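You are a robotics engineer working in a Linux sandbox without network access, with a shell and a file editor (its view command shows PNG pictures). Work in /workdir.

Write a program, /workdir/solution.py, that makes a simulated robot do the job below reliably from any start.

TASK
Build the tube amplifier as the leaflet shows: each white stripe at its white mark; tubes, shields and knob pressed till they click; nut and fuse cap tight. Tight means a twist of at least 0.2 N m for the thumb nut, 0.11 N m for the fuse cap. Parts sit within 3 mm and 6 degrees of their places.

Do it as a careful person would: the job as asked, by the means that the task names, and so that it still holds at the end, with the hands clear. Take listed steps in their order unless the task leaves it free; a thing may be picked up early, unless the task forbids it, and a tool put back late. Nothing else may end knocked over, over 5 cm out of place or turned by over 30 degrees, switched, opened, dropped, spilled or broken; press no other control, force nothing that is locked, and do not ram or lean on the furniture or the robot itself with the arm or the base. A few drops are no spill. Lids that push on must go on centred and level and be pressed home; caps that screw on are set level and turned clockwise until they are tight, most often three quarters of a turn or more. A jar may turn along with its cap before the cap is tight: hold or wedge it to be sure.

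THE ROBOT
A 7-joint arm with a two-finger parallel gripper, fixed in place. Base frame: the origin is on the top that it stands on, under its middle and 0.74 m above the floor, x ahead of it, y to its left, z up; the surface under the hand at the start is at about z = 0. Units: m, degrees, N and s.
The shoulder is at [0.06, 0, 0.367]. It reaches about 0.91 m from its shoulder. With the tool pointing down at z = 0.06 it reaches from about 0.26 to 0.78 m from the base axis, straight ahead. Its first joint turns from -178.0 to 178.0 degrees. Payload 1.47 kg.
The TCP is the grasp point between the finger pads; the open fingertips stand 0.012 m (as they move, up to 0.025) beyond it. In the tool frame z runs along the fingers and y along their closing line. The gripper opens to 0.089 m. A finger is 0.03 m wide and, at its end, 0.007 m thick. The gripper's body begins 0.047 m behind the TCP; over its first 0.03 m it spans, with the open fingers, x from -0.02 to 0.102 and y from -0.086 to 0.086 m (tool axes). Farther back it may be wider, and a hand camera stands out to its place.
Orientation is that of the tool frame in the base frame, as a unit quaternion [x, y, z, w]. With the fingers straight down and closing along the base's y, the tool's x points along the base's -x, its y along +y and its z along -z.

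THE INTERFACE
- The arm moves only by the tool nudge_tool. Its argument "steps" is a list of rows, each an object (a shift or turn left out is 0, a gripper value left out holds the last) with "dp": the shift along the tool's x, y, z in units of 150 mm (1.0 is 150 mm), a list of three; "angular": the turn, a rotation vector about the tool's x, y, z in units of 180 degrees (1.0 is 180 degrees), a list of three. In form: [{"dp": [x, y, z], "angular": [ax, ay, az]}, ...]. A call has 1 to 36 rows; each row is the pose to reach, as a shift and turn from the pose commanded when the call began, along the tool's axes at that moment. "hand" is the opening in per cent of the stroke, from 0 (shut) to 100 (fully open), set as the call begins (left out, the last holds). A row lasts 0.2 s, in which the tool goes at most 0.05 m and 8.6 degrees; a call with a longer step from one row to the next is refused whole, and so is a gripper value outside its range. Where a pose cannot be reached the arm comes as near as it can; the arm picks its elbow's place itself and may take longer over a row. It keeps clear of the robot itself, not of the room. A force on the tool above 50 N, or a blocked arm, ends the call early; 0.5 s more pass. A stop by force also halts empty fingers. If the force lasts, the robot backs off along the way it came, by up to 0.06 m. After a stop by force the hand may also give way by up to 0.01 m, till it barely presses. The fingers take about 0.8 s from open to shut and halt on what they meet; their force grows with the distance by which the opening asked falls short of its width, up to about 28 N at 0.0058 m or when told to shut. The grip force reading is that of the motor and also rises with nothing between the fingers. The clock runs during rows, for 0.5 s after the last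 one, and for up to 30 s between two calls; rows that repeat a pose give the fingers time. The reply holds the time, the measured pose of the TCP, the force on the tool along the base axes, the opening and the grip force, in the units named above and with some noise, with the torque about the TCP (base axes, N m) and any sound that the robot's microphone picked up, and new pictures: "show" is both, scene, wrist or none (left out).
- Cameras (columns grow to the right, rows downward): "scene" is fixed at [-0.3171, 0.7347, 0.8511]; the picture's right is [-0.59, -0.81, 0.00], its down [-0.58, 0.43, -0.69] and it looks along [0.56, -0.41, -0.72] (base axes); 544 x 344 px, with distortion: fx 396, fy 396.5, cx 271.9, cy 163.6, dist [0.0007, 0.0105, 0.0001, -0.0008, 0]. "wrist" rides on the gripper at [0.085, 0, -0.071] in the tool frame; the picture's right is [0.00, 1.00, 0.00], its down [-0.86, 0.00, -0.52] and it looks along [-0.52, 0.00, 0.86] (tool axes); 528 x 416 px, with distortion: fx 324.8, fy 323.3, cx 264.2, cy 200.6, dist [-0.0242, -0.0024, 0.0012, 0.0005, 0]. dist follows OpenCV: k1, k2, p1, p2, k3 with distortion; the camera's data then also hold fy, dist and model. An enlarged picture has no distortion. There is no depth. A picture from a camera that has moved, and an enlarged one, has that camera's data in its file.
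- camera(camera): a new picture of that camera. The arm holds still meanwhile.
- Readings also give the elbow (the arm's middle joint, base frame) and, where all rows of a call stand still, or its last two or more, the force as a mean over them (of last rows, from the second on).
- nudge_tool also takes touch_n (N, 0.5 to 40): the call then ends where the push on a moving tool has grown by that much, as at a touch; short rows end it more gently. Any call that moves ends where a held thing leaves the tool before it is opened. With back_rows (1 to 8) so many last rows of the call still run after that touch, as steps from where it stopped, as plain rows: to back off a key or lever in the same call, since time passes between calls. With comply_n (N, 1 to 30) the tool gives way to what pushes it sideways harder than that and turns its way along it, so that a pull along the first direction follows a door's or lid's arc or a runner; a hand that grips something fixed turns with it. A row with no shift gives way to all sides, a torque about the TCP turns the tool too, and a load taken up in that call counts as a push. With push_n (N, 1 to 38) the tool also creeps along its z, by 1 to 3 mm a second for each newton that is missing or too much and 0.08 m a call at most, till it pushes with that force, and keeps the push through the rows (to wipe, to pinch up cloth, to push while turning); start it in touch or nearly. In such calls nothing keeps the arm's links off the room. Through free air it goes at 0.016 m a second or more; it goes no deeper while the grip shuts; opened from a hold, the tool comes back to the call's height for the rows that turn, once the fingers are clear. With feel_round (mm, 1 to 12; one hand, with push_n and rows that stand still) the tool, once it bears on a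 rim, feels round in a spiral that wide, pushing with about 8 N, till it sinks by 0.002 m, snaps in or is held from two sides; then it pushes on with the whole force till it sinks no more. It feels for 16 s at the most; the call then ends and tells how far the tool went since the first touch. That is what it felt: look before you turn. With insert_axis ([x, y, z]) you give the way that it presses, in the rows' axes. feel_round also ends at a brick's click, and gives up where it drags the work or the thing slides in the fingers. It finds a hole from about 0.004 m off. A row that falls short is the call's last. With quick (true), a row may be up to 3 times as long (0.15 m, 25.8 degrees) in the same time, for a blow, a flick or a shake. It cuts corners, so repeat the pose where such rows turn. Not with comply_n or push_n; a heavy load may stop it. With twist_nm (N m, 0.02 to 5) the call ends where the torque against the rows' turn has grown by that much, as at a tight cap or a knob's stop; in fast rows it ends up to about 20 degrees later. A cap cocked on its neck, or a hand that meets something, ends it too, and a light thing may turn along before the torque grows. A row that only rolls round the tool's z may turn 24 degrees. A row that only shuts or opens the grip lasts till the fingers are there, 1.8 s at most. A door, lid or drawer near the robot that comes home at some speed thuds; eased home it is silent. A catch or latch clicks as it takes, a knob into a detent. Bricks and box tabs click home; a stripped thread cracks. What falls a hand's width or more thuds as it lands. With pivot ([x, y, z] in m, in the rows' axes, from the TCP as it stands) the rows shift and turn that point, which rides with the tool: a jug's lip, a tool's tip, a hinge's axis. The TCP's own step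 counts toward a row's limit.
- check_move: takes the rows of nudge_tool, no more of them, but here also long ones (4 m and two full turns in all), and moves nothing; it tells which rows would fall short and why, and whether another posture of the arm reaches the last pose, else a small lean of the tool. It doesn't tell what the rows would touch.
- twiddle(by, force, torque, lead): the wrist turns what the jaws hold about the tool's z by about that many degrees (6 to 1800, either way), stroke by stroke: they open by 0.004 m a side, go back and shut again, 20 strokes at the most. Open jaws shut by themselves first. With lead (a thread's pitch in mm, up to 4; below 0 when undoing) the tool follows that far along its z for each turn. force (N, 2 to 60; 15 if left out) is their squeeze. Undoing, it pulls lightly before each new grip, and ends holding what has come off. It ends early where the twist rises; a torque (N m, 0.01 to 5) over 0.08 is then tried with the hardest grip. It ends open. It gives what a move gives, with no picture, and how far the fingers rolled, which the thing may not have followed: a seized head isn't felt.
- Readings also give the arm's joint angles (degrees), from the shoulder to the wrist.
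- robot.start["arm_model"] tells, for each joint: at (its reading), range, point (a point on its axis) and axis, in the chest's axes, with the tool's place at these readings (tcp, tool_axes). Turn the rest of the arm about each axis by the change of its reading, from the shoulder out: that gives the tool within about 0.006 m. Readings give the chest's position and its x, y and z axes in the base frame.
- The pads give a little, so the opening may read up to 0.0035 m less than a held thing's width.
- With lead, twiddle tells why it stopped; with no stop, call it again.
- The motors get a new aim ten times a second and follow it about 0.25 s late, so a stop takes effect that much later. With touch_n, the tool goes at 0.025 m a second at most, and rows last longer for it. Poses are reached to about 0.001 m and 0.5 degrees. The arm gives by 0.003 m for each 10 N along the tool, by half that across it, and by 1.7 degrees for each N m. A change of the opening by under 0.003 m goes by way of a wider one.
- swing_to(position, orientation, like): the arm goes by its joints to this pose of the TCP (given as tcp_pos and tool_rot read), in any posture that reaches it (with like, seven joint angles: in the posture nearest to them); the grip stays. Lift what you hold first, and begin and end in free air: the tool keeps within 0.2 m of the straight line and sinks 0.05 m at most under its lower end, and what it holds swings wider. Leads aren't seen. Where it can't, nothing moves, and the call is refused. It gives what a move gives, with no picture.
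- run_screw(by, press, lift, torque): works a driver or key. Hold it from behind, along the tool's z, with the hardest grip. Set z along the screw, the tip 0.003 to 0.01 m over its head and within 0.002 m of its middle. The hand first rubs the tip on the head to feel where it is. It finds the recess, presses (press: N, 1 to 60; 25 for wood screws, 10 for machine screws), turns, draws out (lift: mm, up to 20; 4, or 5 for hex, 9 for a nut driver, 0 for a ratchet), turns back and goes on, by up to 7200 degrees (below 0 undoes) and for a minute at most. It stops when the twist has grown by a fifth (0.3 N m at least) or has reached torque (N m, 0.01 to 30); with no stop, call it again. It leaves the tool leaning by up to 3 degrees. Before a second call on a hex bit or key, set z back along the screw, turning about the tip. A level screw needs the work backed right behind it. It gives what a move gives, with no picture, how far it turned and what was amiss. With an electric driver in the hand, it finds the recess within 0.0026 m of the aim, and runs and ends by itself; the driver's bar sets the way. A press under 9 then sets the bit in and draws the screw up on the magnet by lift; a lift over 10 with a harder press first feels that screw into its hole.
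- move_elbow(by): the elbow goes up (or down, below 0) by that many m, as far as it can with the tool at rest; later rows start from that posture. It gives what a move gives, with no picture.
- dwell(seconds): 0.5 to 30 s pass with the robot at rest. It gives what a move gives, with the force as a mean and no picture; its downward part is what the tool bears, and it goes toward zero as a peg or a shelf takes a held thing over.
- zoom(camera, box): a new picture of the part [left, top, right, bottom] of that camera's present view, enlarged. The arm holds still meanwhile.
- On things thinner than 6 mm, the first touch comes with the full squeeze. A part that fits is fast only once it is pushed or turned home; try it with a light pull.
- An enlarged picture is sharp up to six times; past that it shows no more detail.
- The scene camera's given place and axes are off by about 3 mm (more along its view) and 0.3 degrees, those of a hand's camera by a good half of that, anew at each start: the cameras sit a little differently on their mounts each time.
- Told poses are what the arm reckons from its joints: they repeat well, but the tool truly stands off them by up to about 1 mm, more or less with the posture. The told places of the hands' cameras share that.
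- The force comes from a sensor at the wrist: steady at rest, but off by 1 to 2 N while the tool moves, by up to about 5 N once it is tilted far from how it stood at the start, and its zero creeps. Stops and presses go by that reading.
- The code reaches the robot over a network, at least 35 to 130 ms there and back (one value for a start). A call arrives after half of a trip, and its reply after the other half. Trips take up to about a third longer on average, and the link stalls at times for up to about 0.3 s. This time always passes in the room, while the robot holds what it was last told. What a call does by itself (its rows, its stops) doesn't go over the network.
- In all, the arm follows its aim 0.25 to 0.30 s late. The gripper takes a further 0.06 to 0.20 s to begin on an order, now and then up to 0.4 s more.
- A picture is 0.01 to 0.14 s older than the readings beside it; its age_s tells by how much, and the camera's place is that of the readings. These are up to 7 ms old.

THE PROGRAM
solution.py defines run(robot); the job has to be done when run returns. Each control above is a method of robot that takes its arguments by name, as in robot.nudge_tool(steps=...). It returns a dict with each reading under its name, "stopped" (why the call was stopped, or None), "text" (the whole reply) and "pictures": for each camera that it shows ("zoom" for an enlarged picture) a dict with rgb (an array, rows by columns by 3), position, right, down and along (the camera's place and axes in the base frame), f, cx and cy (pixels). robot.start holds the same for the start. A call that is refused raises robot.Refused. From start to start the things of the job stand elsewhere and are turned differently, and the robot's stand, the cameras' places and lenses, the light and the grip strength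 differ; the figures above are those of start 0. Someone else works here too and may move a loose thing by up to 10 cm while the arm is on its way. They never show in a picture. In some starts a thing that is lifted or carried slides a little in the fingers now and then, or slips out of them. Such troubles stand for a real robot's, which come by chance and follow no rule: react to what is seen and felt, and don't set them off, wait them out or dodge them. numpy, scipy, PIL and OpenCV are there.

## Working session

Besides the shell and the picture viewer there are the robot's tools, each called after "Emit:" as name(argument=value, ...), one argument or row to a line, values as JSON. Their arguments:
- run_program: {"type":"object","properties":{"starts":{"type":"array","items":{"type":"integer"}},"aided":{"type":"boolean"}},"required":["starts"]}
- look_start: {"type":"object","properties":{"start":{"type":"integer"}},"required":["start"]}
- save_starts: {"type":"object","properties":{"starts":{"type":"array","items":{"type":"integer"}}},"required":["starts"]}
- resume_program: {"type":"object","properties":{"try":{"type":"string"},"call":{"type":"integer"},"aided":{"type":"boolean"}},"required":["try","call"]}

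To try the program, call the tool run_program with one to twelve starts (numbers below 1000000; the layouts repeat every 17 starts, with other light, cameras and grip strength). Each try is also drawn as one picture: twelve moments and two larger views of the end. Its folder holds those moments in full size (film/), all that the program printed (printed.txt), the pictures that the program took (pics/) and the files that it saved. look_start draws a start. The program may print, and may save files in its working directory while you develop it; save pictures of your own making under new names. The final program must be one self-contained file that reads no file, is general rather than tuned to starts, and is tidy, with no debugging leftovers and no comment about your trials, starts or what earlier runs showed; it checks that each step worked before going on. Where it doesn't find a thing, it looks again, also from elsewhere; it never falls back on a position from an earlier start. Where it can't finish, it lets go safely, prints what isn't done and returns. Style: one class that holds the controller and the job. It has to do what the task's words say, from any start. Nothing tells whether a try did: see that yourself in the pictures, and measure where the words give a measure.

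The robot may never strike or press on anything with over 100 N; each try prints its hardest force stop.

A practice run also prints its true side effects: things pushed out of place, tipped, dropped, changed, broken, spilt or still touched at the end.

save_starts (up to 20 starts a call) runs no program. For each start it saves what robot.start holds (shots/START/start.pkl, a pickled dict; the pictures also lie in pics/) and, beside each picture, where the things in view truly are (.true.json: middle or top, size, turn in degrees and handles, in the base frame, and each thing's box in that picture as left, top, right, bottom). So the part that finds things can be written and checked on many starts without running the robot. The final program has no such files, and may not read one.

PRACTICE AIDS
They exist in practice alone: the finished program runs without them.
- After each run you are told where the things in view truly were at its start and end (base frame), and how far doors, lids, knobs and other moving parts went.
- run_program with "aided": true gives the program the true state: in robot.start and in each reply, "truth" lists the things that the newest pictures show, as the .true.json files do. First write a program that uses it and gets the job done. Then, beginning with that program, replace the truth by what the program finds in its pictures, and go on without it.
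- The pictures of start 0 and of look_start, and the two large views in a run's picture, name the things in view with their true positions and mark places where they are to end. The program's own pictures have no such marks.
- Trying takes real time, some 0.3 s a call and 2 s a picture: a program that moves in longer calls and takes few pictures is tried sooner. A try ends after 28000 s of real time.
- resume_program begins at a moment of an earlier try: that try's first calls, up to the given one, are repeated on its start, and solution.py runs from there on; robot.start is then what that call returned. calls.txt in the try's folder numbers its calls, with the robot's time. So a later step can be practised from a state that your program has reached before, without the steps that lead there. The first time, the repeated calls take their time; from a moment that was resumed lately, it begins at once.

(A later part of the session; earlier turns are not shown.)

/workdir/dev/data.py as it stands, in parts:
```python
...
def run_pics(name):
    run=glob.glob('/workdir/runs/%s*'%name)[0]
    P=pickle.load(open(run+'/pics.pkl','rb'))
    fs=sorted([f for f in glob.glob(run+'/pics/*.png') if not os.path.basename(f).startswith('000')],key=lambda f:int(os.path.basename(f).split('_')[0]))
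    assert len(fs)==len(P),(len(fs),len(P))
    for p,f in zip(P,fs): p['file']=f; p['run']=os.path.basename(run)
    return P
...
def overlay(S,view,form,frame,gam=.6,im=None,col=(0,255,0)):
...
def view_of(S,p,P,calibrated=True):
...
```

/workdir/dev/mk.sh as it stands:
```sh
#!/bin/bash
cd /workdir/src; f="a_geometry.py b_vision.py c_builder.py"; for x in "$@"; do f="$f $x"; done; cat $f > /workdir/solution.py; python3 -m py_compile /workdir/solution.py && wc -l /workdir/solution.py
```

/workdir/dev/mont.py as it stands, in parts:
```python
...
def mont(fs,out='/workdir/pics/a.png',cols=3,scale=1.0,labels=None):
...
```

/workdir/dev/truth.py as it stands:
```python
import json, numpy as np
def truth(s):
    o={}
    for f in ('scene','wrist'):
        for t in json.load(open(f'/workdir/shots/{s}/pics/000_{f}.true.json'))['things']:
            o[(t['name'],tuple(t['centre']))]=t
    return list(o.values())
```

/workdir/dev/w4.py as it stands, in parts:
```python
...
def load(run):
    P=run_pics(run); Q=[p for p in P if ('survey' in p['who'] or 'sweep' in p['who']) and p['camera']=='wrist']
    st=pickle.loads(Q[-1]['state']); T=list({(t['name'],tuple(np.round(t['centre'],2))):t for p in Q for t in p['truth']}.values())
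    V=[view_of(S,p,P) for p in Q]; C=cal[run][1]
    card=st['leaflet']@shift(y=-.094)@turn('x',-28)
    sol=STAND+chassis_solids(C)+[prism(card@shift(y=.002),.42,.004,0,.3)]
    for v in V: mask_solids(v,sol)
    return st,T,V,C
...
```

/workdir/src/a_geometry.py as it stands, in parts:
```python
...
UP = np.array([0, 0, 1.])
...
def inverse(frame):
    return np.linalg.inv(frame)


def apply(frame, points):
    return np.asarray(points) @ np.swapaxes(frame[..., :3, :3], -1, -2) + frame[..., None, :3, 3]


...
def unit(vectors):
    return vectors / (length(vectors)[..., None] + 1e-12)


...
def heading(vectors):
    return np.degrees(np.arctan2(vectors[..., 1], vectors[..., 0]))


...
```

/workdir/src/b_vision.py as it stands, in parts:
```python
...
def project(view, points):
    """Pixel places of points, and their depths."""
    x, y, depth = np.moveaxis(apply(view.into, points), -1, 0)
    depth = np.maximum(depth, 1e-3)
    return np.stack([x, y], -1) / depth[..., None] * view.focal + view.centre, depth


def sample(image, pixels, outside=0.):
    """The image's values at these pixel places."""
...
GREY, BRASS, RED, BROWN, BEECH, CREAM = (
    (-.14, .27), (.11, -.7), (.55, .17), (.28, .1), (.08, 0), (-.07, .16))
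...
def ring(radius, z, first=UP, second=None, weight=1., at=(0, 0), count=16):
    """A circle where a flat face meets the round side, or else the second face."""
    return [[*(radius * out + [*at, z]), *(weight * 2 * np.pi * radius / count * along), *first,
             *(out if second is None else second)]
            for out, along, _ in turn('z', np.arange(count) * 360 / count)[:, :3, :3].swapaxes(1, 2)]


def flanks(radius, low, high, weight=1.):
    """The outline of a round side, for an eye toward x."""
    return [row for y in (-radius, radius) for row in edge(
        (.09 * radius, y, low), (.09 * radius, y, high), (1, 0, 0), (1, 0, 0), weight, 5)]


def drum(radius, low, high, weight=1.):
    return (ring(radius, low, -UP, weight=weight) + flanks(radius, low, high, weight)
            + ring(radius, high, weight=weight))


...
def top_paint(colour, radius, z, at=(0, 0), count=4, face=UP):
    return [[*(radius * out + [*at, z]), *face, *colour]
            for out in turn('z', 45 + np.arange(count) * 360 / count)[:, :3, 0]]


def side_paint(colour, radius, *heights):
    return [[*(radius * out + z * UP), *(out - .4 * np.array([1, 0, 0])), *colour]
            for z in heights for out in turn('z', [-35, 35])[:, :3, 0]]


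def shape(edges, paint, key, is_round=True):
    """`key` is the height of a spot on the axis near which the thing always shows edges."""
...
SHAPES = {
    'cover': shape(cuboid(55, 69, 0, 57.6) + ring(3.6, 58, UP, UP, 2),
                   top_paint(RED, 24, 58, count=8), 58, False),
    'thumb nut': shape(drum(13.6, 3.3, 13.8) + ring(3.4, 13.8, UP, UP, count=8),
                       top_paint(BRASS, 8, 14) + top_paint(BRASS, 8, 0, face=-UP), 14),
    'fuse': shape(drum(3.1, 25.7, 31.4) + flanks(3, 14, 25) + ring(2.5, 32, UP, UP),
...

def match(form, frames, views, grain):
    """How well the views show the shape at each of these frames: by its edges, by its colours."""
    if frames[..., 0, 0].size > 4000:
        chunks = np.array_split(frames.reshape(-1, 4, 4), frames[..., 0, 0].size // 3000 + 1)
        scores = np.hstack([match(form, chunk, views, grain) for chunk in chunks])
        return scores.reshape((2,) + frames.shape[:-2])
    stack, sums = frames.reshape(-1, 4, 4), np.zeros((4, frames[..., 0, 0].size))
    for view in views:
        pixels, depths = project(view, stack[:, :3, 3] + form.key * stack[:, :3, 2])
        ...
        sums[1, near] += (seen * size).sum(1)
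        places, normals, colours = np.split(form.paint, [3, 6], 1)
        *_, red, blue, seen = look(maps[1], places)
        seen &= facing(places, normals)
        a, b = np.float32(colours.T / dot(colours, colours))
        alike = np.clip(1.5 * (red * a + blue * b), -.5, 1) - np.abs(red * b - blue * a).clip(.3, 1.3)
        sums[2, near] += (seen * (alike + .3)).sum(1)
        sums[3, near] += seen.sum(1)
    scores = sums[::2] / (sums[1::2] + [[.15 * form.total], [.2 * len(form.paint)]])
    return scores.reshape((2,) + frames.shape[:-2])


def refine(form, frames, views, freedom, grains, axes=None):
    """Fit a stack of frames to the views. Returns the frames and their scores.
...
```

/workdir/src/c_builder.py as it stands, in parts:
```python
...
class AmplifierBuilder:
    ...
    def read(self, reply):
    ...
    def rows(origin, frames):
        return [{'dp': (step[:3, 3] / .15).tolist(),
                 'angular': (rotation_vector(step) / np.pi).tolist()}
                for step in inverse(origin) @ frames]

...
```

View /workdir/pics/a.png

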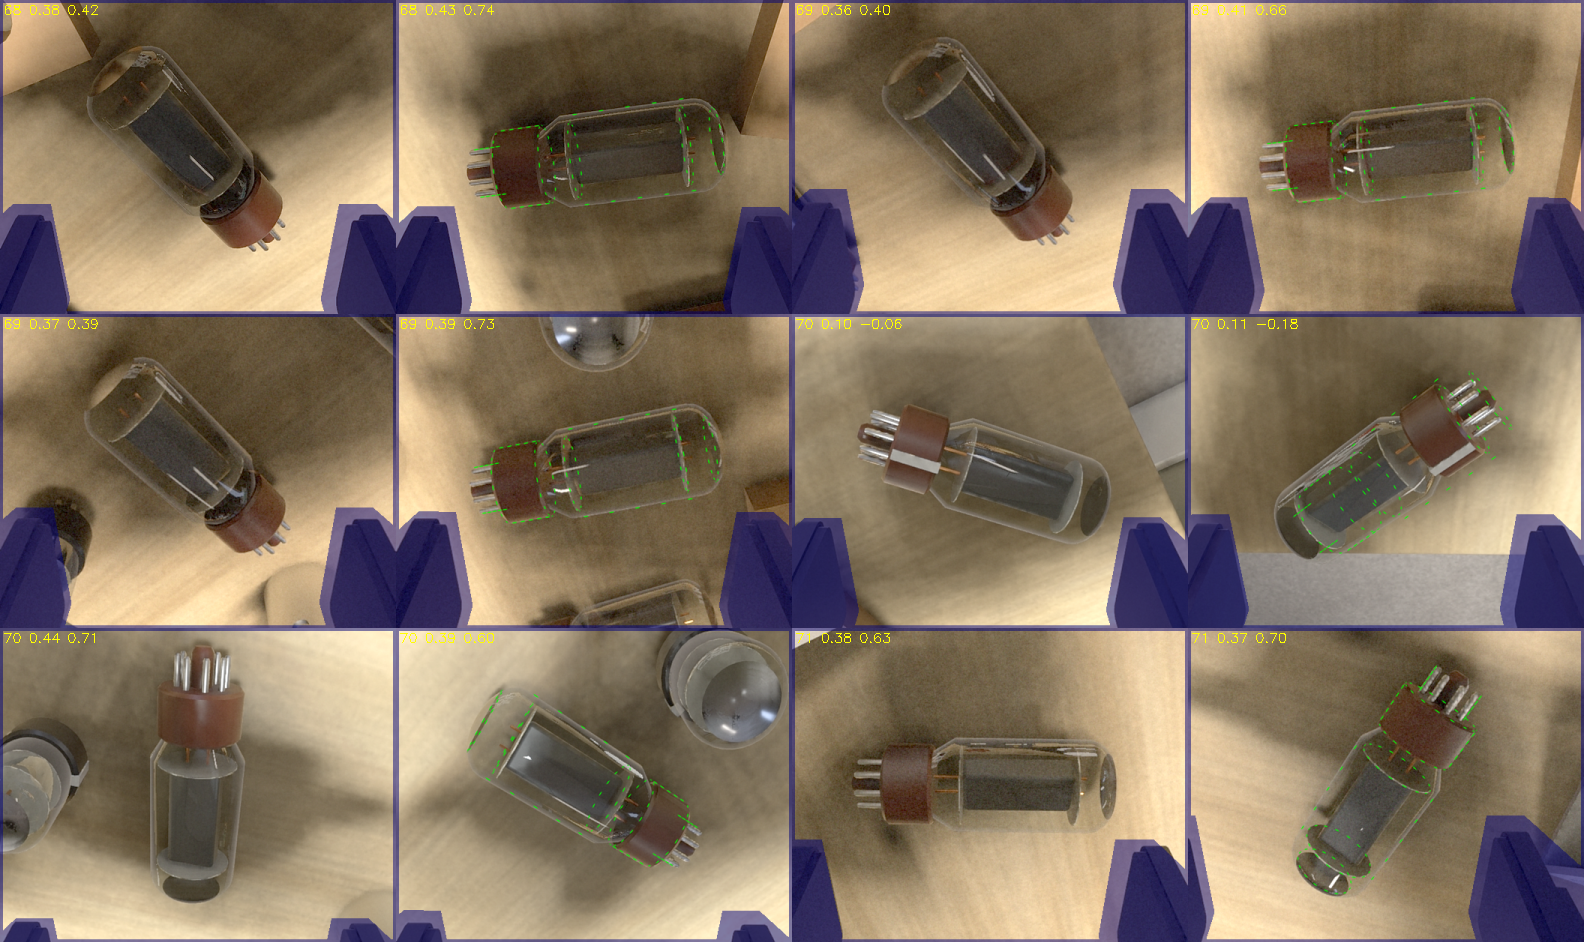

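```bash
cd /workdir && python3 - <<'EOF'
p='/workdir/src/b_vision.py'; s=open(p).read()
s=s.replace("""[[.15 * form.total], [.2 * len(form.paint)]]""","""[[PRIOR * form.total], [.2 * len(form.paint)]]""")
s=s.replace("""def match(""","""PRIOR=.15
def match(""")
open(p,'w').write(s)
EOF
dev/mk.sh y_aided.py; cat > dev/w7.py <<'EOF'
import sys; sys.path[:0]=['/workdir','/workdir/dev']
from data import *; from solution import *; import solution as S, collections, mont
from w4 import load
R={**pickle.load(open('dev/x/cand_019.pkl','rb')),**pickle.load(open('dev/x/cand_020.pkl','rb'))}
def tube2(glass,micas,getter,base,plate,w,wm,wg,wgl):
    edges = (drum(15.4, 13.3, 30.5) + flanks(glass, 39, getter[1] - 6, wgl)
             + flanks(9.5, 2, 13, .3) + ring(*getter, UP, -UP, wg)+flanks(plate,micas[0]+1,micas[1]-1,w))
    for z in micas:
        edges += ring(glass - 2.5, z, UP, -UP, wm)
    paint = top_paint(GREY, 4, getter[1] + 3) + side_paint(GREY, 4, *np.linspace(*micas, 4)[1:3])
    return shape(edges, paint + (side_paint(base, 15.4, 17, 24) if base else []), 31)
VAR={'base':(0.001,.7,1.5,.4),'plate':(1,.7,1.5,.4),'plate2':(1,.4,.7,.4),'plate3':(1,.3,.4,.2),'nop':(.001,.4,.7,.4)}
G=collections.defaultdict(lambda:[[],[],[]])
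for run in sorted({r for r,_,_ in R}):
    st,T,V,C=load(run)
    for k in ('tall tube','short tube'):
      for ly in (0,1):
        c=R[run,k,ly]
        if not c: continue
        for name,a in VAR.items():
          form=tube2(17.7, (41.8, 85.2), (12.9, 96.8), BROWN,9.5,*a) if k[0]=='t' else tube2(14.2, (41.3, 57), (9.9, 70), None,8,*a)
          for pr in (.5,):
           for grain in (.001,.002):
            S.PRIOR=pr; sc=match(form,np.array([r.frame for r in c]),V,grain).T
            for r,s_ in zip(c,sc):
                if r.good: G[k,ly,name,grain][0].append((*s_,run[-2:]))
                elif not r.near: G[k,ly,name,grain][1].append((*s_,run[-2:]))
                elif r.near!=k: G[k,ly,name,grain][2].append((*s_,run[-2:]+r.near[:5]))
w=lambda e:e[0]+.2*e[1]
for k,(a,b,c) in G.items():
    m=np.median([w(e) for e in a]); f=lambda L:' '.join('%.2f'%(w(e)/m)+':'+e[2] for e in L)
    print(k,'med %.2f'%m,'| T',f(sorted(a,key=w)[:3]),'| F',f(sorted(b,key=w)[::-1][:3]),'| O',f(sorted(c,key=w)[::-1][:2]))
EOF
python3 dev/w7.py
```

```text
1395 /workdir/solution.py
('tall tube', 0, 'base', 0.001) med 0.61 | T 0.86:78 0.94:71 0.95:82 | F 0.47:83 0.26:83 0.19:69 | O 0.71:68short 0.66:80short
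('tall tube', 0, 'base', 0.002) med 0.56 | T 0.87:78 0.96:71 0.98:82 | F 0.49:83 0.25:83 0.21:78 | O 0.71:68short 0.67:80short
('tall tube', 0, 'plate', 0.001) med 0.59 | T 0.87:78 0.93:82 0.94:71 | F 0.47:83 0.24:83 0.18:69 | O 0.73:68short 0.68:80short
('tall tube', 0, 'plate', 0.002) med 0.54 | T 0.88:78 0.96:82 0.96:71 | F 0.50:83 0.24:83 0.19:78 | O 0.74:68short 0.70:80short
('tall tube', 0, 'plate2', 0.001) med 0.55 | T 0.91:82 0.92:78 0.96:71 | F 0.50:83 0.26:83 0.21:76 | O 0.88:68short 0.81:80short
('tall tube', 0, 'plate2', 0.002) med 0.51 | T 0.94:78 0.95:82 0.98:71 | F 0.52:83 0.26:83 0.20:76 | O 0.88:68short 0.82:80short
('tall tube', 0, 'plate3', 0.001) med 0.54 | T 0.91:82 0.95:78 0.98:71 | F 0.52:83 0.27:83 0.24:76 | O 0.99:68short 0.90:80short
('tall tube', 0, 'plate3', 0.002) med 0.50 | T 0.95:82 0.97:78 0.99:79 | F 0.54:83 0.27:83 0.23:76 | O 0.98:68short 0.91:80short
('tall tube', 0, 'nop', 0.001) med 0.57 | T 0.92:78 0.96:82 0.96:71 | F 0.50:83 0.28:83 0.23:68 | O 0.87:68short 0.79:80short
('tall tube', 0, 'nop', 0.002) med 0.53 | T 0.92:78 0.98:71 0.99:82 | F 0.52:83 0.28:83 0.22:69 | O 0.85:68short 0.79:80short
('tall tube', 1, 'base', 0.001) med 0.54 | T 0.76:71 0.79:83 0.79:76 | F 0.69:81 0.65:80 0.62:76 | O 0.58:81short 0.57:75fuse 
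('tall tube', 1, 'base', 0.002) med 0.47 | T 0.76:83 0.82:71 0.85:76 | F 0.79:81 0.68:80 0.66:70 | O 0.62:81short 0.62:82knob
('tall tube', 1, 'plate', 0.001) med 0.56 | T 0.78:71 0.80:83 0.86:78 | F 0.64:81 0.59:80 0.57:76 | O 0.56:81short 0.50:82knob
('tall tube', 1, 'plate', 0.002) med 0.50 | T 0.78:83 0.82:71 0.89:78 | F 0.72:81 0.60:80 0.59:76 | O 0.60:81short 0.53:82knob
('tall tube', 1, 'plate2', 0.001) med 0.58 | T 0.81:73 0.81:71 0.82:83 | F 0.66:80 0.62:81 0.59:76 | O 0.56:82knob 0.55:81short
('tall tube', 1, 'plate2', 0.002) med 0.52 | T 0.79:83 0.82:73 0.83:71 | F 0.68:81 0.66:80 0.60:76 | O 0.59:82knob 0.58:81short
('tall tube', 1, 'plate3', 0.001) med 0.58 | T 0.80:73 0.82:78 0.82:83 | F 0.72:80 0.61:76 0.59:81 | O 0.62:82knob 0.53:81short
('tall tube', 1, 'plate3', 0.002) med 0.53 | T 0.80:83 0.81:73 0.84:71 | F 0.71:80 0.65:81 0.61:76 | O 0.64:82knob 0.56:81short
('tall tube', 1, 'nop', 0.001) med 0.55 | T 0.80:71 0.80:76 0.81:83 | F 0.76:80 0.69:81 0.66:76 | O 0.67:82knob 0.60:75fuse 
('tall tube', 1, 'nop', 0.002) med 0.49 | T 0.77:83 0.84:71 0.84:78 | F 0.77:80 0.76:81 0.67:70 | O 0.72:82knob 0.63:77knob
('short tube', 0, 'base', 0.001) med 0.65 | T 0.71:78 0.80:82 0.86:72 | F 0.44:70 0.43:76 0.41:83 | O 0.72:84fuse  0.68:72tall 
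('short tube', 0, 'base', 0.002) med 0.59 | T 0.74:78 0.85:82 0.86:72 | F 0.46:76 0.46:70 0.45:83 | O 0.76:84fuse  0.74:72tall 
('short tube', 0, 'plate', 0.001) med 0.63 | T 0.72:78 0.82:82 0.87:72 | F 0.44:76 0.43:70 0.40:78 | O 0.74:84fuse  0.70:72tall 
('short tube', 0, 'plate', 0.002) med 0.58 | T 0.75:78 0.85:82 0.86:72 | F 0.47:76 0.44:70 0.42:83 | O 0.77:84fuse  0.76:72tall 
('short tube', 0, 'plate2', 0.001) med 0.62 | T 0.75:78 0.84:82 0.85:72 | F 0.48:76 0.44:70 0.43:81 | O 0.73:84fuse  0.72:72tall 
('short tube', 0, 'plate2', 0.002) med 0.58 | T 0.77:78 0.82:72 0.86:82 | F 0.50:76 0.45:70 0.44:78 | O 0.77:72tall  0.76:72tall 
('short tube', 0, 'plate3', 0.001) med 0.62 | T 0.75:78 0.83:72 0.83:82 | F 0.51:76 0.46:81 0.45:70 | O 0.76:78tall  0.75:74tall 
('short tube', 0, 'plate3', 0.002) med 0.58 | T 0.78:78 0.81:72 0.87:82 | F 0.54:76 0.46:70 0.44:78 | O 0.79:74tall  0.78:72tall 
('short tube', 0, 'nop', 0.001) med 0.64 | T 0.74:78 0.83:82 0.85:72 | F 0.48:76 0.47:70 0.46:81 | O 0.72:84fuse  0.72:72tall 
('short tube', 0, 'nop', 0.002) med 0.59 | T 0.76:78 0.83:72 0.86:82 | F 0.50:76 0.47:70 0.46:83 | O 0.75:84fuse  0.75:72tall 
('short tube', 1, 'base', 0.001) med 0.46 | T 0.94:78 1.00:76 1.46:81 | F 0.92:73 0.92:73 0.85:80 | O 0.94:75fuse  0.93:68tall 
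('short tube', 1, 'base', 0.002) med 0.41 | T 0.93:78 1.00:76 1.44:81 | F 0.91:78 0.91:80 0.91:69 | O 1.01:75fuse  0.99:75fuse 
('short tube', 1, 'plate', 0.001) med 0.44 | T 0.96:78 1.00:76 1.47:81 | F 0.89:73 0.89:73 0.82:80 | O 0.98:80tall  0.95:71tall 
('short tube', 1, 'plate', 0.002) med 0.40 | T 0.94:78 1.00:76 1.44:81 | F 0.88:69 0.88:69 0.87:80 | O 0.99:80tall  0.98:75fuse 
('short tube', 1, 'plate2', 0.001) med 0.44 | T 0.99:78 1.00:76 1.44:81 | F 0.87:73 0.87:73 0.80:81 | O 1.11:80tall  1.10:71tall 
('short tube', 1, 'plate2', 0.002) med 0.40 | T 0.98:78 1.00:76 1.42:81 | F 0.87:70 0.87:81 0.86:69 | O 1.13:71tall  1.13:80tall 
('short tube', 1, 'plate3', 0.001) med 0.44 | T 0.97:76 1.00:78 1.40:81 | F 0.88:73 0.88:73 0.82:81 | O 1.16:80tall  1.16:71tall 
('short tube', 1, 'plate3', 0.002) med 0.40 | T 0.98:76 1.00:78 1.39:81 | F 0.89:81 0.88:81 0.88:70 | O 1.20:71tall  1.18:80tall 
('short tube', 1, 'nop', 0.001) med 0.46 | T 0.97:78 1.00:76 1.42:81 | F 0.91:73 0.91:73 0.83:81 | O 1.06:71tall  1.05:80tall 
('short tube', 1, 'nop', 0.002) med 0.41 | T 0.96:78 1.00:76 1.42:81 | F 0.90:81 0.89:81 0.89:69 | O 1.08:71tall  1.07:80tall 
```

```bash
cd /workdir && cat > dev/w8.py <<'EOF'
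import sys; sys.path[:0]=['/workdir','/workdir/dev']
from data import *; from solution import *; import solution as S, collections, mont
from w4 import load
crops=[];labs=[]
def crop(V,k,F,lab,n=2):
    key=apply(F,[SHAPES[k].key*UP]); vs=[v for v in V if sample(v.limit,project(v,key)[0])[0]>project(v,key)[1][0]]
    for v in vs[:n] or V[:1]:
        u=project(v,key)[0][0]; w=Record(**vars(v)); z=2.2; w.rgb=cv2.warpAffine(v.rgb,np.array([[z,0,130-z*u[0]],[0,z,130-z*u[1]]]),(260,260)); w.limit=cv2.warpAffine(v.limit,np.array([[z,0,130-z*u[0]],[0,z,130-z*u[1]]]),(260,260)); w.focal=v.focal*z; w.centre=(v.centre-u)*z+130
        crops.append(overlay(S,w,SHAPES[k],F)); labs.append(lab+' v%d %.2f'%(len(vs),match(SHAPES[k],F[None],[v],.001)[0,0]))
if __name__=='__main__':
  R={**pickle.load(open('dev/x/cand_019.pkl','rb')),**pickle.load(open('dev/x/cand_020.pkl','rb'))}
  for run in ['019_start73','019_start76','020_start78','020_start80','020_start81']:
    st,T,V,C=load(run)
    for k,ly in (('short tube',1),('tall tube',1),('short tube',0)):
        c=R[run,k,ly]; f=[r for r in c if not r.good and not r.near][:1]
        for r in c:
            if r.good and r.scores[0]<.39 and k[0]=='s': crop(V,k,r.frame,'T%s %.2f %.2f'%(run[-2:],*r.scores),4)
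        if ly:
          for r in f: crop(V,k,r.frame,'F%s %.2f %.2f'%(run[-2:],*r.scores),1)
  mont.mont(crops,cols=7,labels=labs)
EOF
python3 dev/w8.py
```

```text
(no output)
```

View /workdir/pics/a.png

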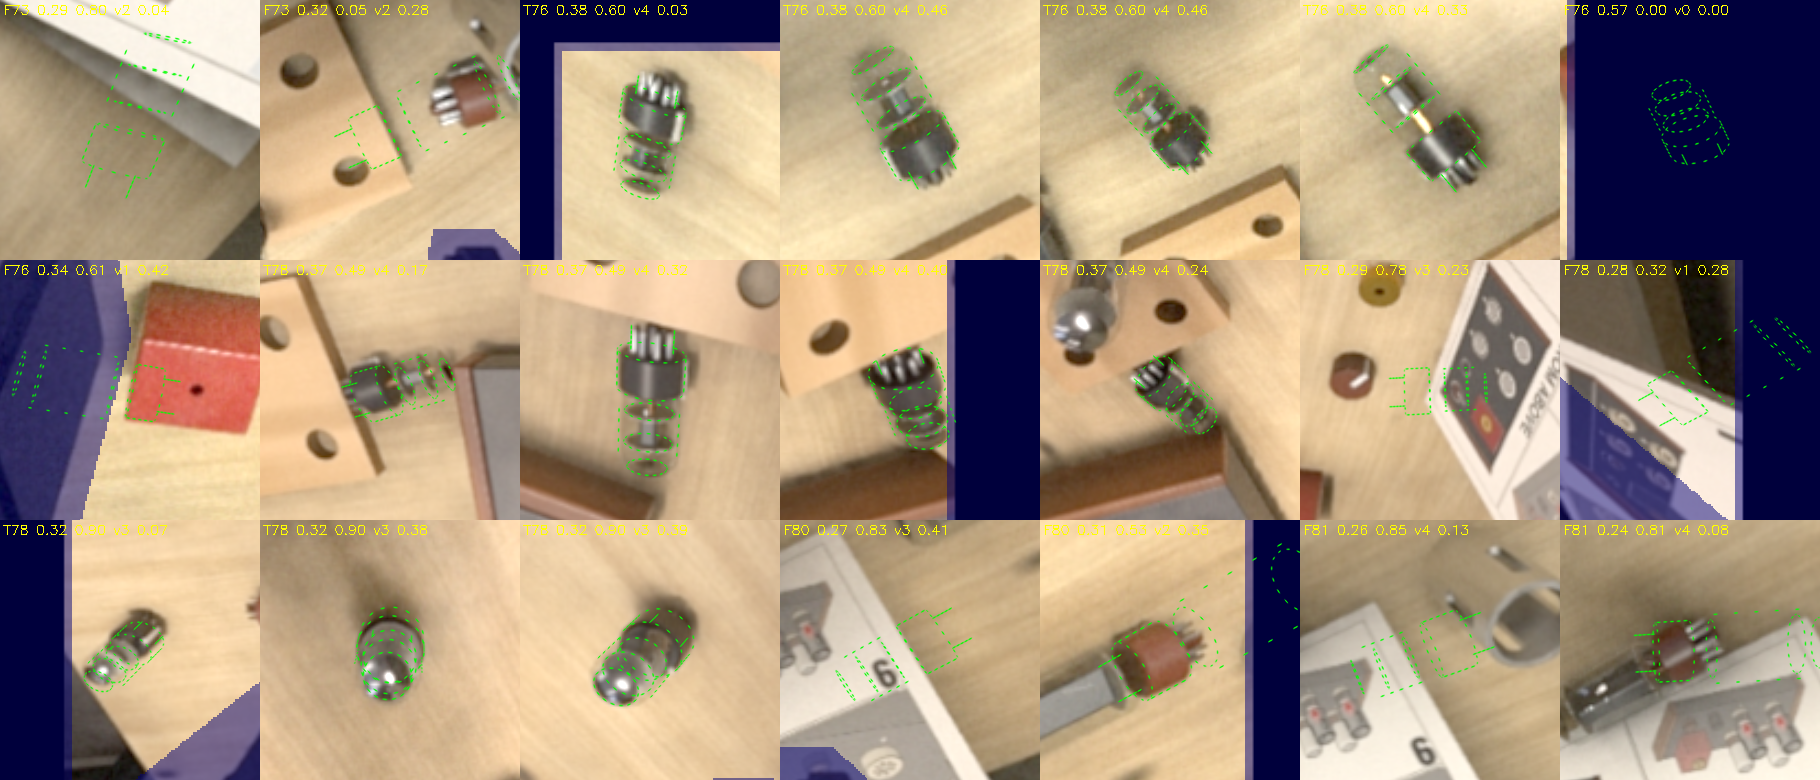

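```bash
cd /workdir && cat > dev/w9.py <<'EOF'
import sys; sys.path[:0]=['/workdir','/workdir/dev']
from data import *; from solution import *; import solution as S
np.set_printoptions(precision=1,suppress=True,linewidth=200)
cal=pickle.load(open('dev/cal.pkl','rb'))
for run in ['019_start71','019_start76','020_start78','020_start82','019_start68']:
    P=run_pics(run); C=cal[run][1]; print(run,cal[run][0][:3,3]*1000)
    for p in P:
        if p['camera']!='wrist' or 'dist' not in p['pic']: continue
        v=view_of(S,p,P); px,d=project(v,apply(C,[[-.05,0,.06]]))
        if (np.abs(px-v.size/2)>v.size/2-30).any(): continue
        G,sc=refine(SHAPES['chassis'],C[None],[v],[.002,.002,0,0,0,.5],(.002,.001,.0007))
        a=apply(v.into,apply(G[0],[[-.05,0,.06]]))[0]; b=apply(v.into,apply(C,[[-.05,0,.06]]))[0]
        print('  ',p['n'],p['who'][:9],'at',b*1000,'px off',project(v,apply(G[0],[[-.05,0,.06]]))[0][0]-px[0],'mm',(G[0]-C)[:2,3]*1000,'yaw %.2f'%heading((inverse(C)@G[0])[:3,0]),'%.2f'%sc[0,0],p['pic'].get('age_s'))
EOF
python3 dev/w9.py
```

```text
019_start71 [ 2.   0.6 -0.2]
   3 survey at [-48.2 -86.3 450.7] px off [-1.  -0.5] mm [1.3 0.7] yaw 0.14 1.02 0.029
   9 calibrate at [-37.9 -10.5 210.3] px off [-0.6 -0.1] mm [ 0.2 -0.3] yaw 0.04 0.86 0.046
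   13 calibrate at [ -2.2 -65.9 203.1] px off [-0.1 -0.1] mm [ 0.2 -0. ] yaw 0.11 0.75 0.031
   18 calibrate at [ 35.  -11.1 207.1] px off [ 0.  -0.3] mm [-0.1  0.3] yaw -0.11 0.82 0.05
   20 sweep at [-153.2  -74.7  305.6] px off [-1.7 -0.6] mm [-1.4  0.6] yaw 0.05 0.97 0.025
   23 sweep at [ 14.8  94.9 407.2] px off [-1. -0.] mm [-1.3  0. ] yaw 0.01 0.97 0.026
   26 sweep at [-98.3 251.1 502.7] px off [-1.2  0.6] mm [-2.  -1.5] yaw 0.01 0.90 0.044
   28 sweep at [-200.6  137.9  432. ] px off [-1.9  0. ] mm [-2.4 -0.2] yaw 0.20 0.66 0.029
019_start76 [-1.2  2.   0.8]
   3 survey at [-41.3 -94.  446.6] px off [ 0.  -0.9] mm [ 1.4 -0.4] yaw 0.08 1.03 0.032
   9 calibrate at [-35.3 -10.7 208.4] px off [-0.2 -0.5] mm [ 0.1 -0.4] yaw 0.05 0.85 0.017
   14 calibrate at [ -1.5 -24.6 211.1] px off [-0.1  0.1] mm [-0.  0.] yaw 0.07 0.80 0.029
   19 calibrate at [ 37.8 -15.  206.4] px off [ 0.1 -0.5] mm [-0.2  0.5] yaw -0.17 0.82 0.022
   22 sweep at [-183.5 -119.9  277.5] px off [-1.2 -1.6] mm [-0.9  1.1] yaw 0.01 0.89 0.027
   25 sweep at [-66.7  79.5 398.2] px off [-0.4 -0.8] mm [-0.9  1.3] yaw -0.20 1.02 0.02
   28 sweep at [-219.8  209.6  477.2] px off [-0.2 -2. ] mm [-0.6  4.9] yaw -0.22 0.32 0.023
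   40 sweep at [253.3   1.6 380.5] px off [-0.  -0.6] mm [-0.8  0.4] yaw -0.08 0.93 0.02
020_start78 [0.8 2.2 0.1]
   3 survey at [-50.6 -84.  452.9] px off [-0.7 -1.3] mm [ 0.5 -2.1] yaw 0.08 1.05 0.053
   9 calibrate at [-36.5 -11.2 208.3] px off [-0. -0.] mm [-0. -0.] yaw 0.05 0.88 0.032
   13 calibrate at [ -4.2 -67.4 202.8] px off [ 0.2 -0.3] mm [-0.1 -0.3] yaw 0.05 0.79 0.036
   18 calibrate at [ 37.  -16.  208.7] px off [-0.  -0.2] mm [0.2 0.2] yaw -0.10 0.85 0.05
   20 sweep at [-183.3   13.8  358.8] px off [-2.1 -0.8] mm [0.5 2.3] yaw -0.07 0.91 0.027
   23 sweep at [162.3 -50.8 349.1] px off [-1.6 -0.3] mm [1.2 1.5] yaw -0.21 0.95 0.024
   25 sweep at [295.4 148.  440.6] px off [-3.   0.2] mm [1.6 3.8] yaw -0.25 0.79 0.047
   27 sweep at [134.9 208.  476.2] px off [-2.  -0.1] mm [1.8 2.5] yaw -0.03 0.80 0.038
   30 sweep at [-28.2 287.8 526.5] px off [-2.4  0.1] mm [1.8 3.4] yaw 0.10 0.97 0.043
   33 sweep at [-201.9  -48.8  320.8] px off [-1.4 -1.5] mm [ 1.8 -0.1] yaw 0.07 0.92 0.051
020_start82 [-0.2  0.7 -1.6]
   3 survey at [ -46.4 -135.5  423.2] px off [-0.7 -1. ] mm [1.5 0.3] yaw 0.04 1.02 0.035
   9 calibrate at [  3.9 -24.1 212.6] px off [-0.6 -0. ] mm [ 0.3 -0.2] yaw 0.01 0.86 0.051
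   13 calibrate at [ -1.9 -21.3 214.1] px off [-0.1 -0.1] mm [ 0.2 -0.1] yaw 0.18 0.80 0.047
   17 calibrate at [ -3.  -27.1 211.6] px off [-0.  -0.2] mm [-0.   0.2] yaw -0.06 0.87 0.037
   19 sweep at [-123.9  -53.   318.2] px off [-0.8 -1.3] mm [-0.5  1.5] yaw -0.09 1.01 0.042
   22 sweep at [ 42.8 116.8 422.2] px off [-1.6  0.2] mm [-2.1 -0.3] yaw -0.09 0.96 0.042
   25 sweep at [-73.7 273.1 517. ] px off [-2.5 -0.2] mm [-4.   0.5] yaw -0.09 0.94 0.048
   27 sweep at [-177.7  156.1  445.4] px off [-2.  -0.8] mm [-2.5  1.8] yaw -0.23 0.67 0.046
019_start68 [ 0.1 -0.4 -1.6]
   3 survey at [ -35.8 -123.7  430.2] px off [-0.2 -0.7] mm [0.7 0.8] yaw 0.14 1.05 0.125
   9 calibrate at [  1.2 -21.5 214.1] px off [-0.5 -0.1] mm [0.3 0.1] yaw -0.02 0.88 0.117
   13 calibrate at [ -3.  -22.4 213.4] px off [0.2 0. ] mm [ 0.2 -0.1] yaw 0.07 0.80 0.106
   17 calibrate at [  0.4 -25.4 211.5] px off [ 0.1 -0.5] mm [-0.4  0.1] yaw -0.09 0.84 0.108
   23 sweep at [-92.4  70.2 392.5] px off [-0.3 -0.8] mm [-1.3  0.1] yaw -0.06 0.95 0.115
   26 sweep at [-281.8  158.5  446.6] px off [-0.5 -0.3] mm [-0.2 -0.3] yaw 0.52 0.83 0.121
```

```bash
cd /workdir && cat > dev/w10.py <<'EOF'
import sys; sys.path[:0]=['/workdir','/workdir/dev']
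from data import *; from solution import *; import solution as S
np.set_printoptions(precision=2,suppress=True,linewidth=200)
cal=pickle.load(open('dev/cal.pkl','rb')); allx=[]
ref=[[-.05,0,.06]]
for run in sorted(os.path.basename(r) for r in glob.glob('runs/'+sys.argv[1])):
    P=run_pics(run); C=cal[run][1]; rows=[];rhs=[];info=[]
    for p in P:
        if p['camera']!='wrist' or 'inspect' in p['who']: continue
        v=view_of(S,p,P,False); px,d=project(v,apply(C,ref))
        if (np.abs(px-v.size/2)>v.size/2-60).any() or sample(v.limit,px)[0]<1: continue
        G,sc=refine(SHAPES['chassis'],C[None],[v],[.004,.004,.002,0,0,1],(.003,.0015,.0007,.0004))
        if sc[0,0]<.7: continue
        q=apply(v.into,apply(G[0],ref))[0]; R=v.frame[:3,:3]; ray=unit(q)
        W=(np.eye(3)-.75*np.outer(ray,ray))/(.001*q[2]); cross=np.cross(np.eye(3),q)
        # q + t + w x q = R^T (c - eye)
        whole=float('dist' in p['pic'])
        rows.append(W@np.c_[R.T[:,:2],-np.eye(3),-cross.T,-whole*np.eye(3)[:,:2]*q[2]/325]); rhs.append(W@(q+R.T@(v.frame[:3,3]-[0,0,.06]))); info.append((p['n'],q[2]))
    A=np.vstack(rows+[np.diag([0,0,500,500,500,330,330,330,.3,.3])]); b=np.hstack(rhs+[np.zeros(10)]); x=np.linalg.lstsq(A,b,rcond=None)[0]; r=(A@x-b)[:-10]
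    print(run,len(rows),'t',x[2:5]*1000,'w',np.degrees(x[5:8]),'px',x[8:],'rms %.2f'%np.sqrt((r**2).mean()),'max %.1f'%np.abs(r).max()); allx.append(x)
print(np.mean(allx,0)[2:]*1000)
EOF
export OMP_NUM_THREADS=1; python3 dev/w10.py '019*' & python3 dev/w10.py '020*' > dev/x/o2.txt; wait; cat dev/x/o2.txt
```

```text
019_start68 8 t [-0.09 -0.88 -1.76] w [-0.09  0.05 -0.07] px [0.14 0.43] rms 0.72 max 1.4
019_start69 10 t [-0.5   2.36 -3.46] w [0.05 0.19 0.04] px [0.15 0.38] rms 0.70 max 1.6
019_start70 9 t [ 1.29  0.41 -1.98] w [ 0.07 -0.01 -0.2 ] px [0.05 0.42] rms 0.60 max 1.1
019_start71 9 t [1.08 0.37 0.13] w [-0.02  0.23 -0.  ] px [0.45 0.33] rms 0.53 max 1.2
019_start72 10 t [ 0.26 -0.84 -0.98] w [ 0.   -0.06  0.17] px [0.12 0.49] rms 0.78 max 2.0
019_start73 9 t [-0.48  0.32  1.76] w [-0.05  0.01 -0.06] px [0.31 0.5 ] rms 0.75 max 1.9
019_start74 10 t [0.37 0.67 0.63] w [-0.05 -0.01 -0.11] px [0.01 0.63] rms 0.67 max 1.5
019_start75 10 t [1.01 0.95 0.98] w [-0.    0.14 -0.14] px [0.14 0.49] rms 0.68 max 1.5
019_start76 8 t [-1.22  1.48  1.06] w [-0.1  0.  -0.1] px [0.08 0.55] rms 0.63 max 1.3
[  0.19   0.54  -0.4   -0.33   1.05  -0.93 159.74 469.11]
020_start77 10 t [-1.91  0.45  1.64] w [ 0.24  0.11 -0.15] px [0.13 0.26] rms 0.72 max 2.9
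020_start78 11 t [-0.35  1.79  0.26] w [-0.05  0.29 -0.17] px [0.27 0.57] rms 0.89 max 2.3
020_start79 8 t [ 0.21 -1.9  -1.95] w [-0.03 -0.12  0.14] px [0.59 0.35] rms 0.80 max 2.3
020_start80 9 t [ 0.8  -0.74 -0.19] w [0.09 0.14 0.08] px [0.18 0.37] rms 0.49 max 1.6
020_start81 8 t [-0.62  1.31  0.4 ] w [-0.04 -0.07 -0.05] px [0.29 0.27] rms 0.49 max 1.2
020_start82 9 t [-0.87  0.42 -1.41] w [-0.06  0.2  -0.3 ] px [0.42 0.31] rms 0.59 max 1.4
020_start83 8 t [ 0.74 -1.39  0.55] w [ 0.14 -0.04  0.08] px [0.23 0.26] rms 0.41 max 1.0
020_start84 7 t [-0.51  2.77 -1.01] w [-0.06 -0.03  0.01] px [0.1  0.41] rms 0.57 max 1.2
[ -0.31   0.34  -0.21   0.5    1.05  -0.81 276.62 350.4 ]
```

```bash
cd /workdir && cat dev/mock.py dev/mall.sh; grep -n -B3 -A1 MOVED runs/019_start68/log.txt | cut -c1-200; grep -H -E "MOVED|slipped" runs/01[3-6]*/log.txt | cut -c1-150
```

```text
import sys,io,contextlib,time,copy; sys.path.insert(0,'/workdir'); sys.path.insert(0,'/workdir/dev')
import solution as S
from solution import *
from cam import start
from truth import truth
import pickle,os
class Mock:
    class Refused(Exception): pass
    def __init__(s,k):
        s.start=start(k); s.truth=truth(k)
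        if os.path.exists('/workdir/dev/full.pkl'): s.truth=pickle.load(open('/workdir/dev/full.pkl','rb')).get(k,s.truth)
        s.T=shift(*s.start['tcp_pos']); s.T[:3,:3]=Rotation.from_quat(s.start['tool_rot']).as_matrix(); s.o=.089; s.t=0; s.b=None; s.turns=0
    def rep(s,stopped=None,text=''):
        return dict(tcp_pos=s.T[:3,3].tolist(),tool_rot=Rotation.from_matrix(s.T[:3,:3]).as_quat().tolist(),opening=s.o,stopped=stopped,text=text,time_s=s.t,pictures={**s.start['pictures'],'zoom':s.start['pictures']['wrist']},contact_force=[0,0,0],moment=[0,0,.5 if stopped else 0],**{'joint angles':[0]*7})
    def nudge_tool(s,steps,hand=None,**k):
        assert 0<len(steps)<=36
        if hand is not None:
            s.o=hand*.00089
            if hand==0: s.o=PARTS[s.b.subject].width if hasattr(s.b,'subject') else .063
        T0=s.T; prev=np.eye(4)
        for r in steps:
            D=shift(*(np.array(r.get('dp',[0,0,0]))*.15))@spin(np.array(r.get('angular',[0,0,0]))*np.pi)
            e=inverse(prev)@D; assert length(e[:3,3])<.05; prev=D; s.T=T0@D; s.t+=.2
        s.t+=.6
        if 'push_n' in k: return s.rep(text='heard: snap')
        if 'twist_nm' in k:
            s.turns+=len(steps)*16
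            if s.turns>500: s.turns=0; return s.rep('twist')
        return s.rep()
    def swing_to(s,position,orientation,like):
        s.T=shift(*position); s.T[:3,:3]=Rotation.from_quat(orientation).as_matrix(); s.t+=3
        e=apart(forward(np.array([like]))[0],s.T)
        if e>.005 or abs(like[6])>175 or abs(like[4])>175 or abs(like[2])>40: print('IK',round(e,3),np.round(like))
        return s.rep()
    def check_move(s,steps): return s.rep(text='ok')
    def camera(s,**k): return s.rep()
    zoom=camera
class M(Dev):
    def absorb(s):
        if s.chassis is None: super().absorb()
    def check_grip(s): pass
    def survey(s):
        S.find_table=lambda v,c: pickle.load(open('/workdir/dev/tables.pkl','rb'))[s.k]
        super().survey()
        for b in [p for p in s.loose if p.kind=='block']:
            if not any(p.kind=='fuse' for p in s.loose): s.loose.append(Record(kind='fuse',frame=b.frame))
    def check_seat(s,p): pass
    def locate(s,kind):
        s.subject=kind
        if not any(p.kind==kind for p in s.loose): s.loose.append(Record(kind=kind,frame=shift(*s.free_spots(None,1)[0])))
        return super().locate(kind)
if __name__=='__main__':
  for k in map(int,sys.argv[1:]):
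    r=Mock(k); b=M(r); b.k=k; r.b=b; t=time.time(); f=io.StringIO()
    with contextlib.redirect_stdout(f): b.build()
    L=[l for l in f.getvalue().split('\n')[1:] if not l.startswith(('[','height','stroke'))]
    txt=' '.join((l.split('[')[0] if l[:3]=='===' else l).replace('===== ','| ').replace('plan cost ','').replace(' tilt ','/') for l in L)
    import re
    st=[l.split() for l in f.getvalue().split('\n') if l.startswith('stroke')]
    txt=txt.replace('thumb ','').replace(' tube','').replace('fuse cap','cap'); txt=re.sub(r'drag cost (\d+\.\d)\d*',r'drag \1',txt); txt=txt[:520]+' strokes '+' '.join(sorted({'%d'%(int(a[1])-int(a[2])) for a in st if a[1]!='0'}))
    print(k,'%.0fs cpu, %.0f robot'%(time.time()-t,r.t),txt,flush=True)
cd /workdir; export OMP_NUM_THREADS=1 OPENBLAS_NUM_THREADS=1; timeout 500 python3 dev/mock.py 0 1 2 3 4 5 6 7 8 > /tmp/m1 2>&1 & timeout 500 python3 dev/mock.py 9 10 11 12 13 14 15 16 > /tmp/m2 2>&1; wait; cat /tmp/m1 /tmp/m2 | sed 's/  */ /g; s/plan //g'
60-60 inspect zoom
61-61 inspect/look_at/travel 3 {'hand': 78.65} t76 p 366.5 -22.1 119.0 F 0.0 0.0 0.0 Mz 0.0 o69.9 q -12 -2 8 162 1 20 146 
62-62 inspect zoom
63:MOVED cover [ 0.38  -0.014  0.029] [0.396 0.057 0.029]
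64-63 inspect/look_at/travel 3 {'hand': 78.65} t78 p 401.6 -24.2 224.0 F 0.1 -0.1 0.1 Mz -0.01 o69.9 q -12 -16 8 151 3 44 144 
runs/016_start32/log.txt:MOVED thumb nut [ 0.544 -0.051  0.007] [0.376 0.133 0.115]
runs/016_start32/log.txt:thumb nut: it slipped out of the fingers
runs/016_start32/log.txt:thumb nut: it slipped out of the fingers
runs/016_start32/log.txt:MOVED thumb nut [0.376 0.127 0.115] [0.37  0.113 0.115]
runs/016_start32/log.txt:MOVED fuse cap [0.52   0.049  0.0125] [0.3   0.058 0.075]
runs/016_start32/log.txt:fuse cap: it slipped out of the fingers
runs/016_start32/log.txt:MOVED thumb nut [0.37  0.113 0.115] [0.363 0.101 0.115]
runs/016_start32/log.txt:MOVED fuse cap [0.3    0.058  0.0745] [0.29  0.051 0.075]
runs/016_start32/log.txt:fuse cap: it slipped out of the fingers
runs/016_start32/log.txt:MOVED thumb nut [0.363 0.101 0.115] [0.36  0.087 0.115]
runs/016_start32/log.txt:MOVED fuse cap [0.29   0.051  0.0745] [0.284 0.04  0.075]
runs/016_start32/log.txt:tall tube: it slipped out of the fingers
runs/016_start32/log.txt:MOVED tall tube [0.092 0.278 0.017] [0.356 0.186 0.017]
runs/016_start37/log.txt:MOVED thumb nut [ 0.406 -0.16   0.007] [ 0.209 -0.18   0.115]
runs/016_start37/log.txt:thumb nut: it slipped out of the fingers
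runs/016_start37/log.txt:thumb nut: it slipped out of the fingers
runs/016_start37/log.txt:MOVED fuse cap [ 0.227  -0.398   0.0125] [ 0.183 -0.085  0.075]
runs/016_start37/log.txt:fuse cap: it slipped out of the fingers
runs/016_start37/log.txt:fuse cap: it slipped out of the fingers
runs/016_start37/log.txt:knob: it slipped out of the fingers
runs/016_start38/log.txt:MOVED fuse cap [ 0.313  -0.107   0.0125] [0.186 0.05  0.075]
runs/016_start38/log.txt:fuse cap: it slipped out of the fingers
runs/016_start38/log.txt:fuse cap: it slipped out of the fingers
runs/016_start39/log.txt:MOVED thumb nut [0.219 0.007 0.007] [ 0.302 -0.185  0.115]
runs/016_start39/log.txt:thumb nut: it slipped out of the fingers
runs/016_start39/log.txt:thumb nut: it slipped out of the fingers
runs/016_start39/log.txt:MOVED thumb nut [ 0.294 -0.184  0.115] [ 0.278 -0.177  0.115]
runs/016_start39/log.txt:MOVED fuse cap [ 0.159  -0.246   0.0125] [ 0.24  -0.096  0.075]
runs/016_start39/log.txt:fuse cap: it slipped out of the fingers
runs/016_start39/log.txt:MOVED thumb nut [ 0.278 -0.177  0.115] [ 0.259 -0.17   0.115]
runs/016_start39/log.txt:MOVED fuse cap [ 0.24   -0.096   0.0745] [ 0.223 -0.088  0.075]
runs/016_start39/log.txt:fuse cap: it slipped out of the fingers
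runs/016_start39/log.txt:MOVED thumb nut [ 0.259 -0.17   0.115] [ 0.249 -0.164  0.115]
runs/016_start39/log.txt:MOVED tall tube [0.3324 0.4106 0.0505] [0.265 0.449 0.017]
runs/016_start39/log.txt:MOVED tall tube [0.2476 0.3259 0.0505] [0.251 0.403 0.018]
runs/016_start39/log.txt:MOVED tall tube [0.3325 0.4112 0.0505] [0.295 0.465 0.017]
runs/016_start39/log.txt:MOVED tall tube [0.2475 0.3259 0.0505] [0.193 0.285 0.017]
runs/016_start39/log.txt:MOVED tall tube [0.3322 0.4115 0.0505] [0.386 0.371 0.017]
runs/016_start39/log.txt:MOVED tall tube [0.2476 0.3258 0.05  ] [0.193 0.363 0.017]
runs/016_start39/log.txt:MOVED tall tube [0.2474 0.3261 0.0505] [0.231 0.263 0.017]
runs/016_start39/log.txt:MOVED tall tube [0.3322 0.4111 0.0505] [0.292 0.466 0.017]
runs/016_start43/log.txt:MOVED thumb nut [0.457 0.261 0.007] [ 0.207 -0.201  0.115]
runs/016_start43/log.txt:thumb nut: it slipped out of the fingers
runs/016_start43/log.txt:thumb nut: it slipped out of the fingers
runs/016_start43/log.txt:MOVED tall tube [-0.2444 -0.1687  0.0505] [-0.257 -0.25   0.017]
runs/016_start43/log.txt:tall tube: it slipped out of the fingers
runs/016_start43/log.txt:MOVED tall tube [-0.257 -0.25   0.017] [-0.256 -0.236  0.017]
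runs/016_start43/log.txt:shield: it slipped out of the fingers
runs/016_start43/log.txt:MOVED shield [0.57  0.154 0.039] [0.635 0.104 0.02 ]
runs/016_start47/log.txt:MOVED thumb nut [ 0.091 -0.447  0.007] [ 0.066 -0.473  0.014]
runs/016_start47/log.txt:MOVED thumb nut [ 0.066 -0.473  0.014] [ 0.043 -0.517  0.013]
runs/016_start47/log.txt:MOVED fuse cap [ 0.269  -0.501   0.0125] [ 0.197 -0.064  0.075]
runs/016_start47/log.txt:fuse cap: it slipped out of the fingers
runs/016_start47/log.txt:MOVED fuse cap [ 0.197  -0.064   0.0745] [ 0.18  -0.047  0.075]
runs/016_start47/log.txt:fuse cap: it slipped out of the fingers
runs/016_start47/log.txt:MOVED tall tube [0.2362 0.3237 0.0505] [0.27  0.254 0.018]
runs/016_start47/log.txt:MOVED tall tube [0.2362 0.3241 0.0505] [0.26  0.359 0.017]
runs/016_start47/log.txt:MOVED tall tube [0.2364 0.3234 0.0505] [0.203 0.269 0.017]
```

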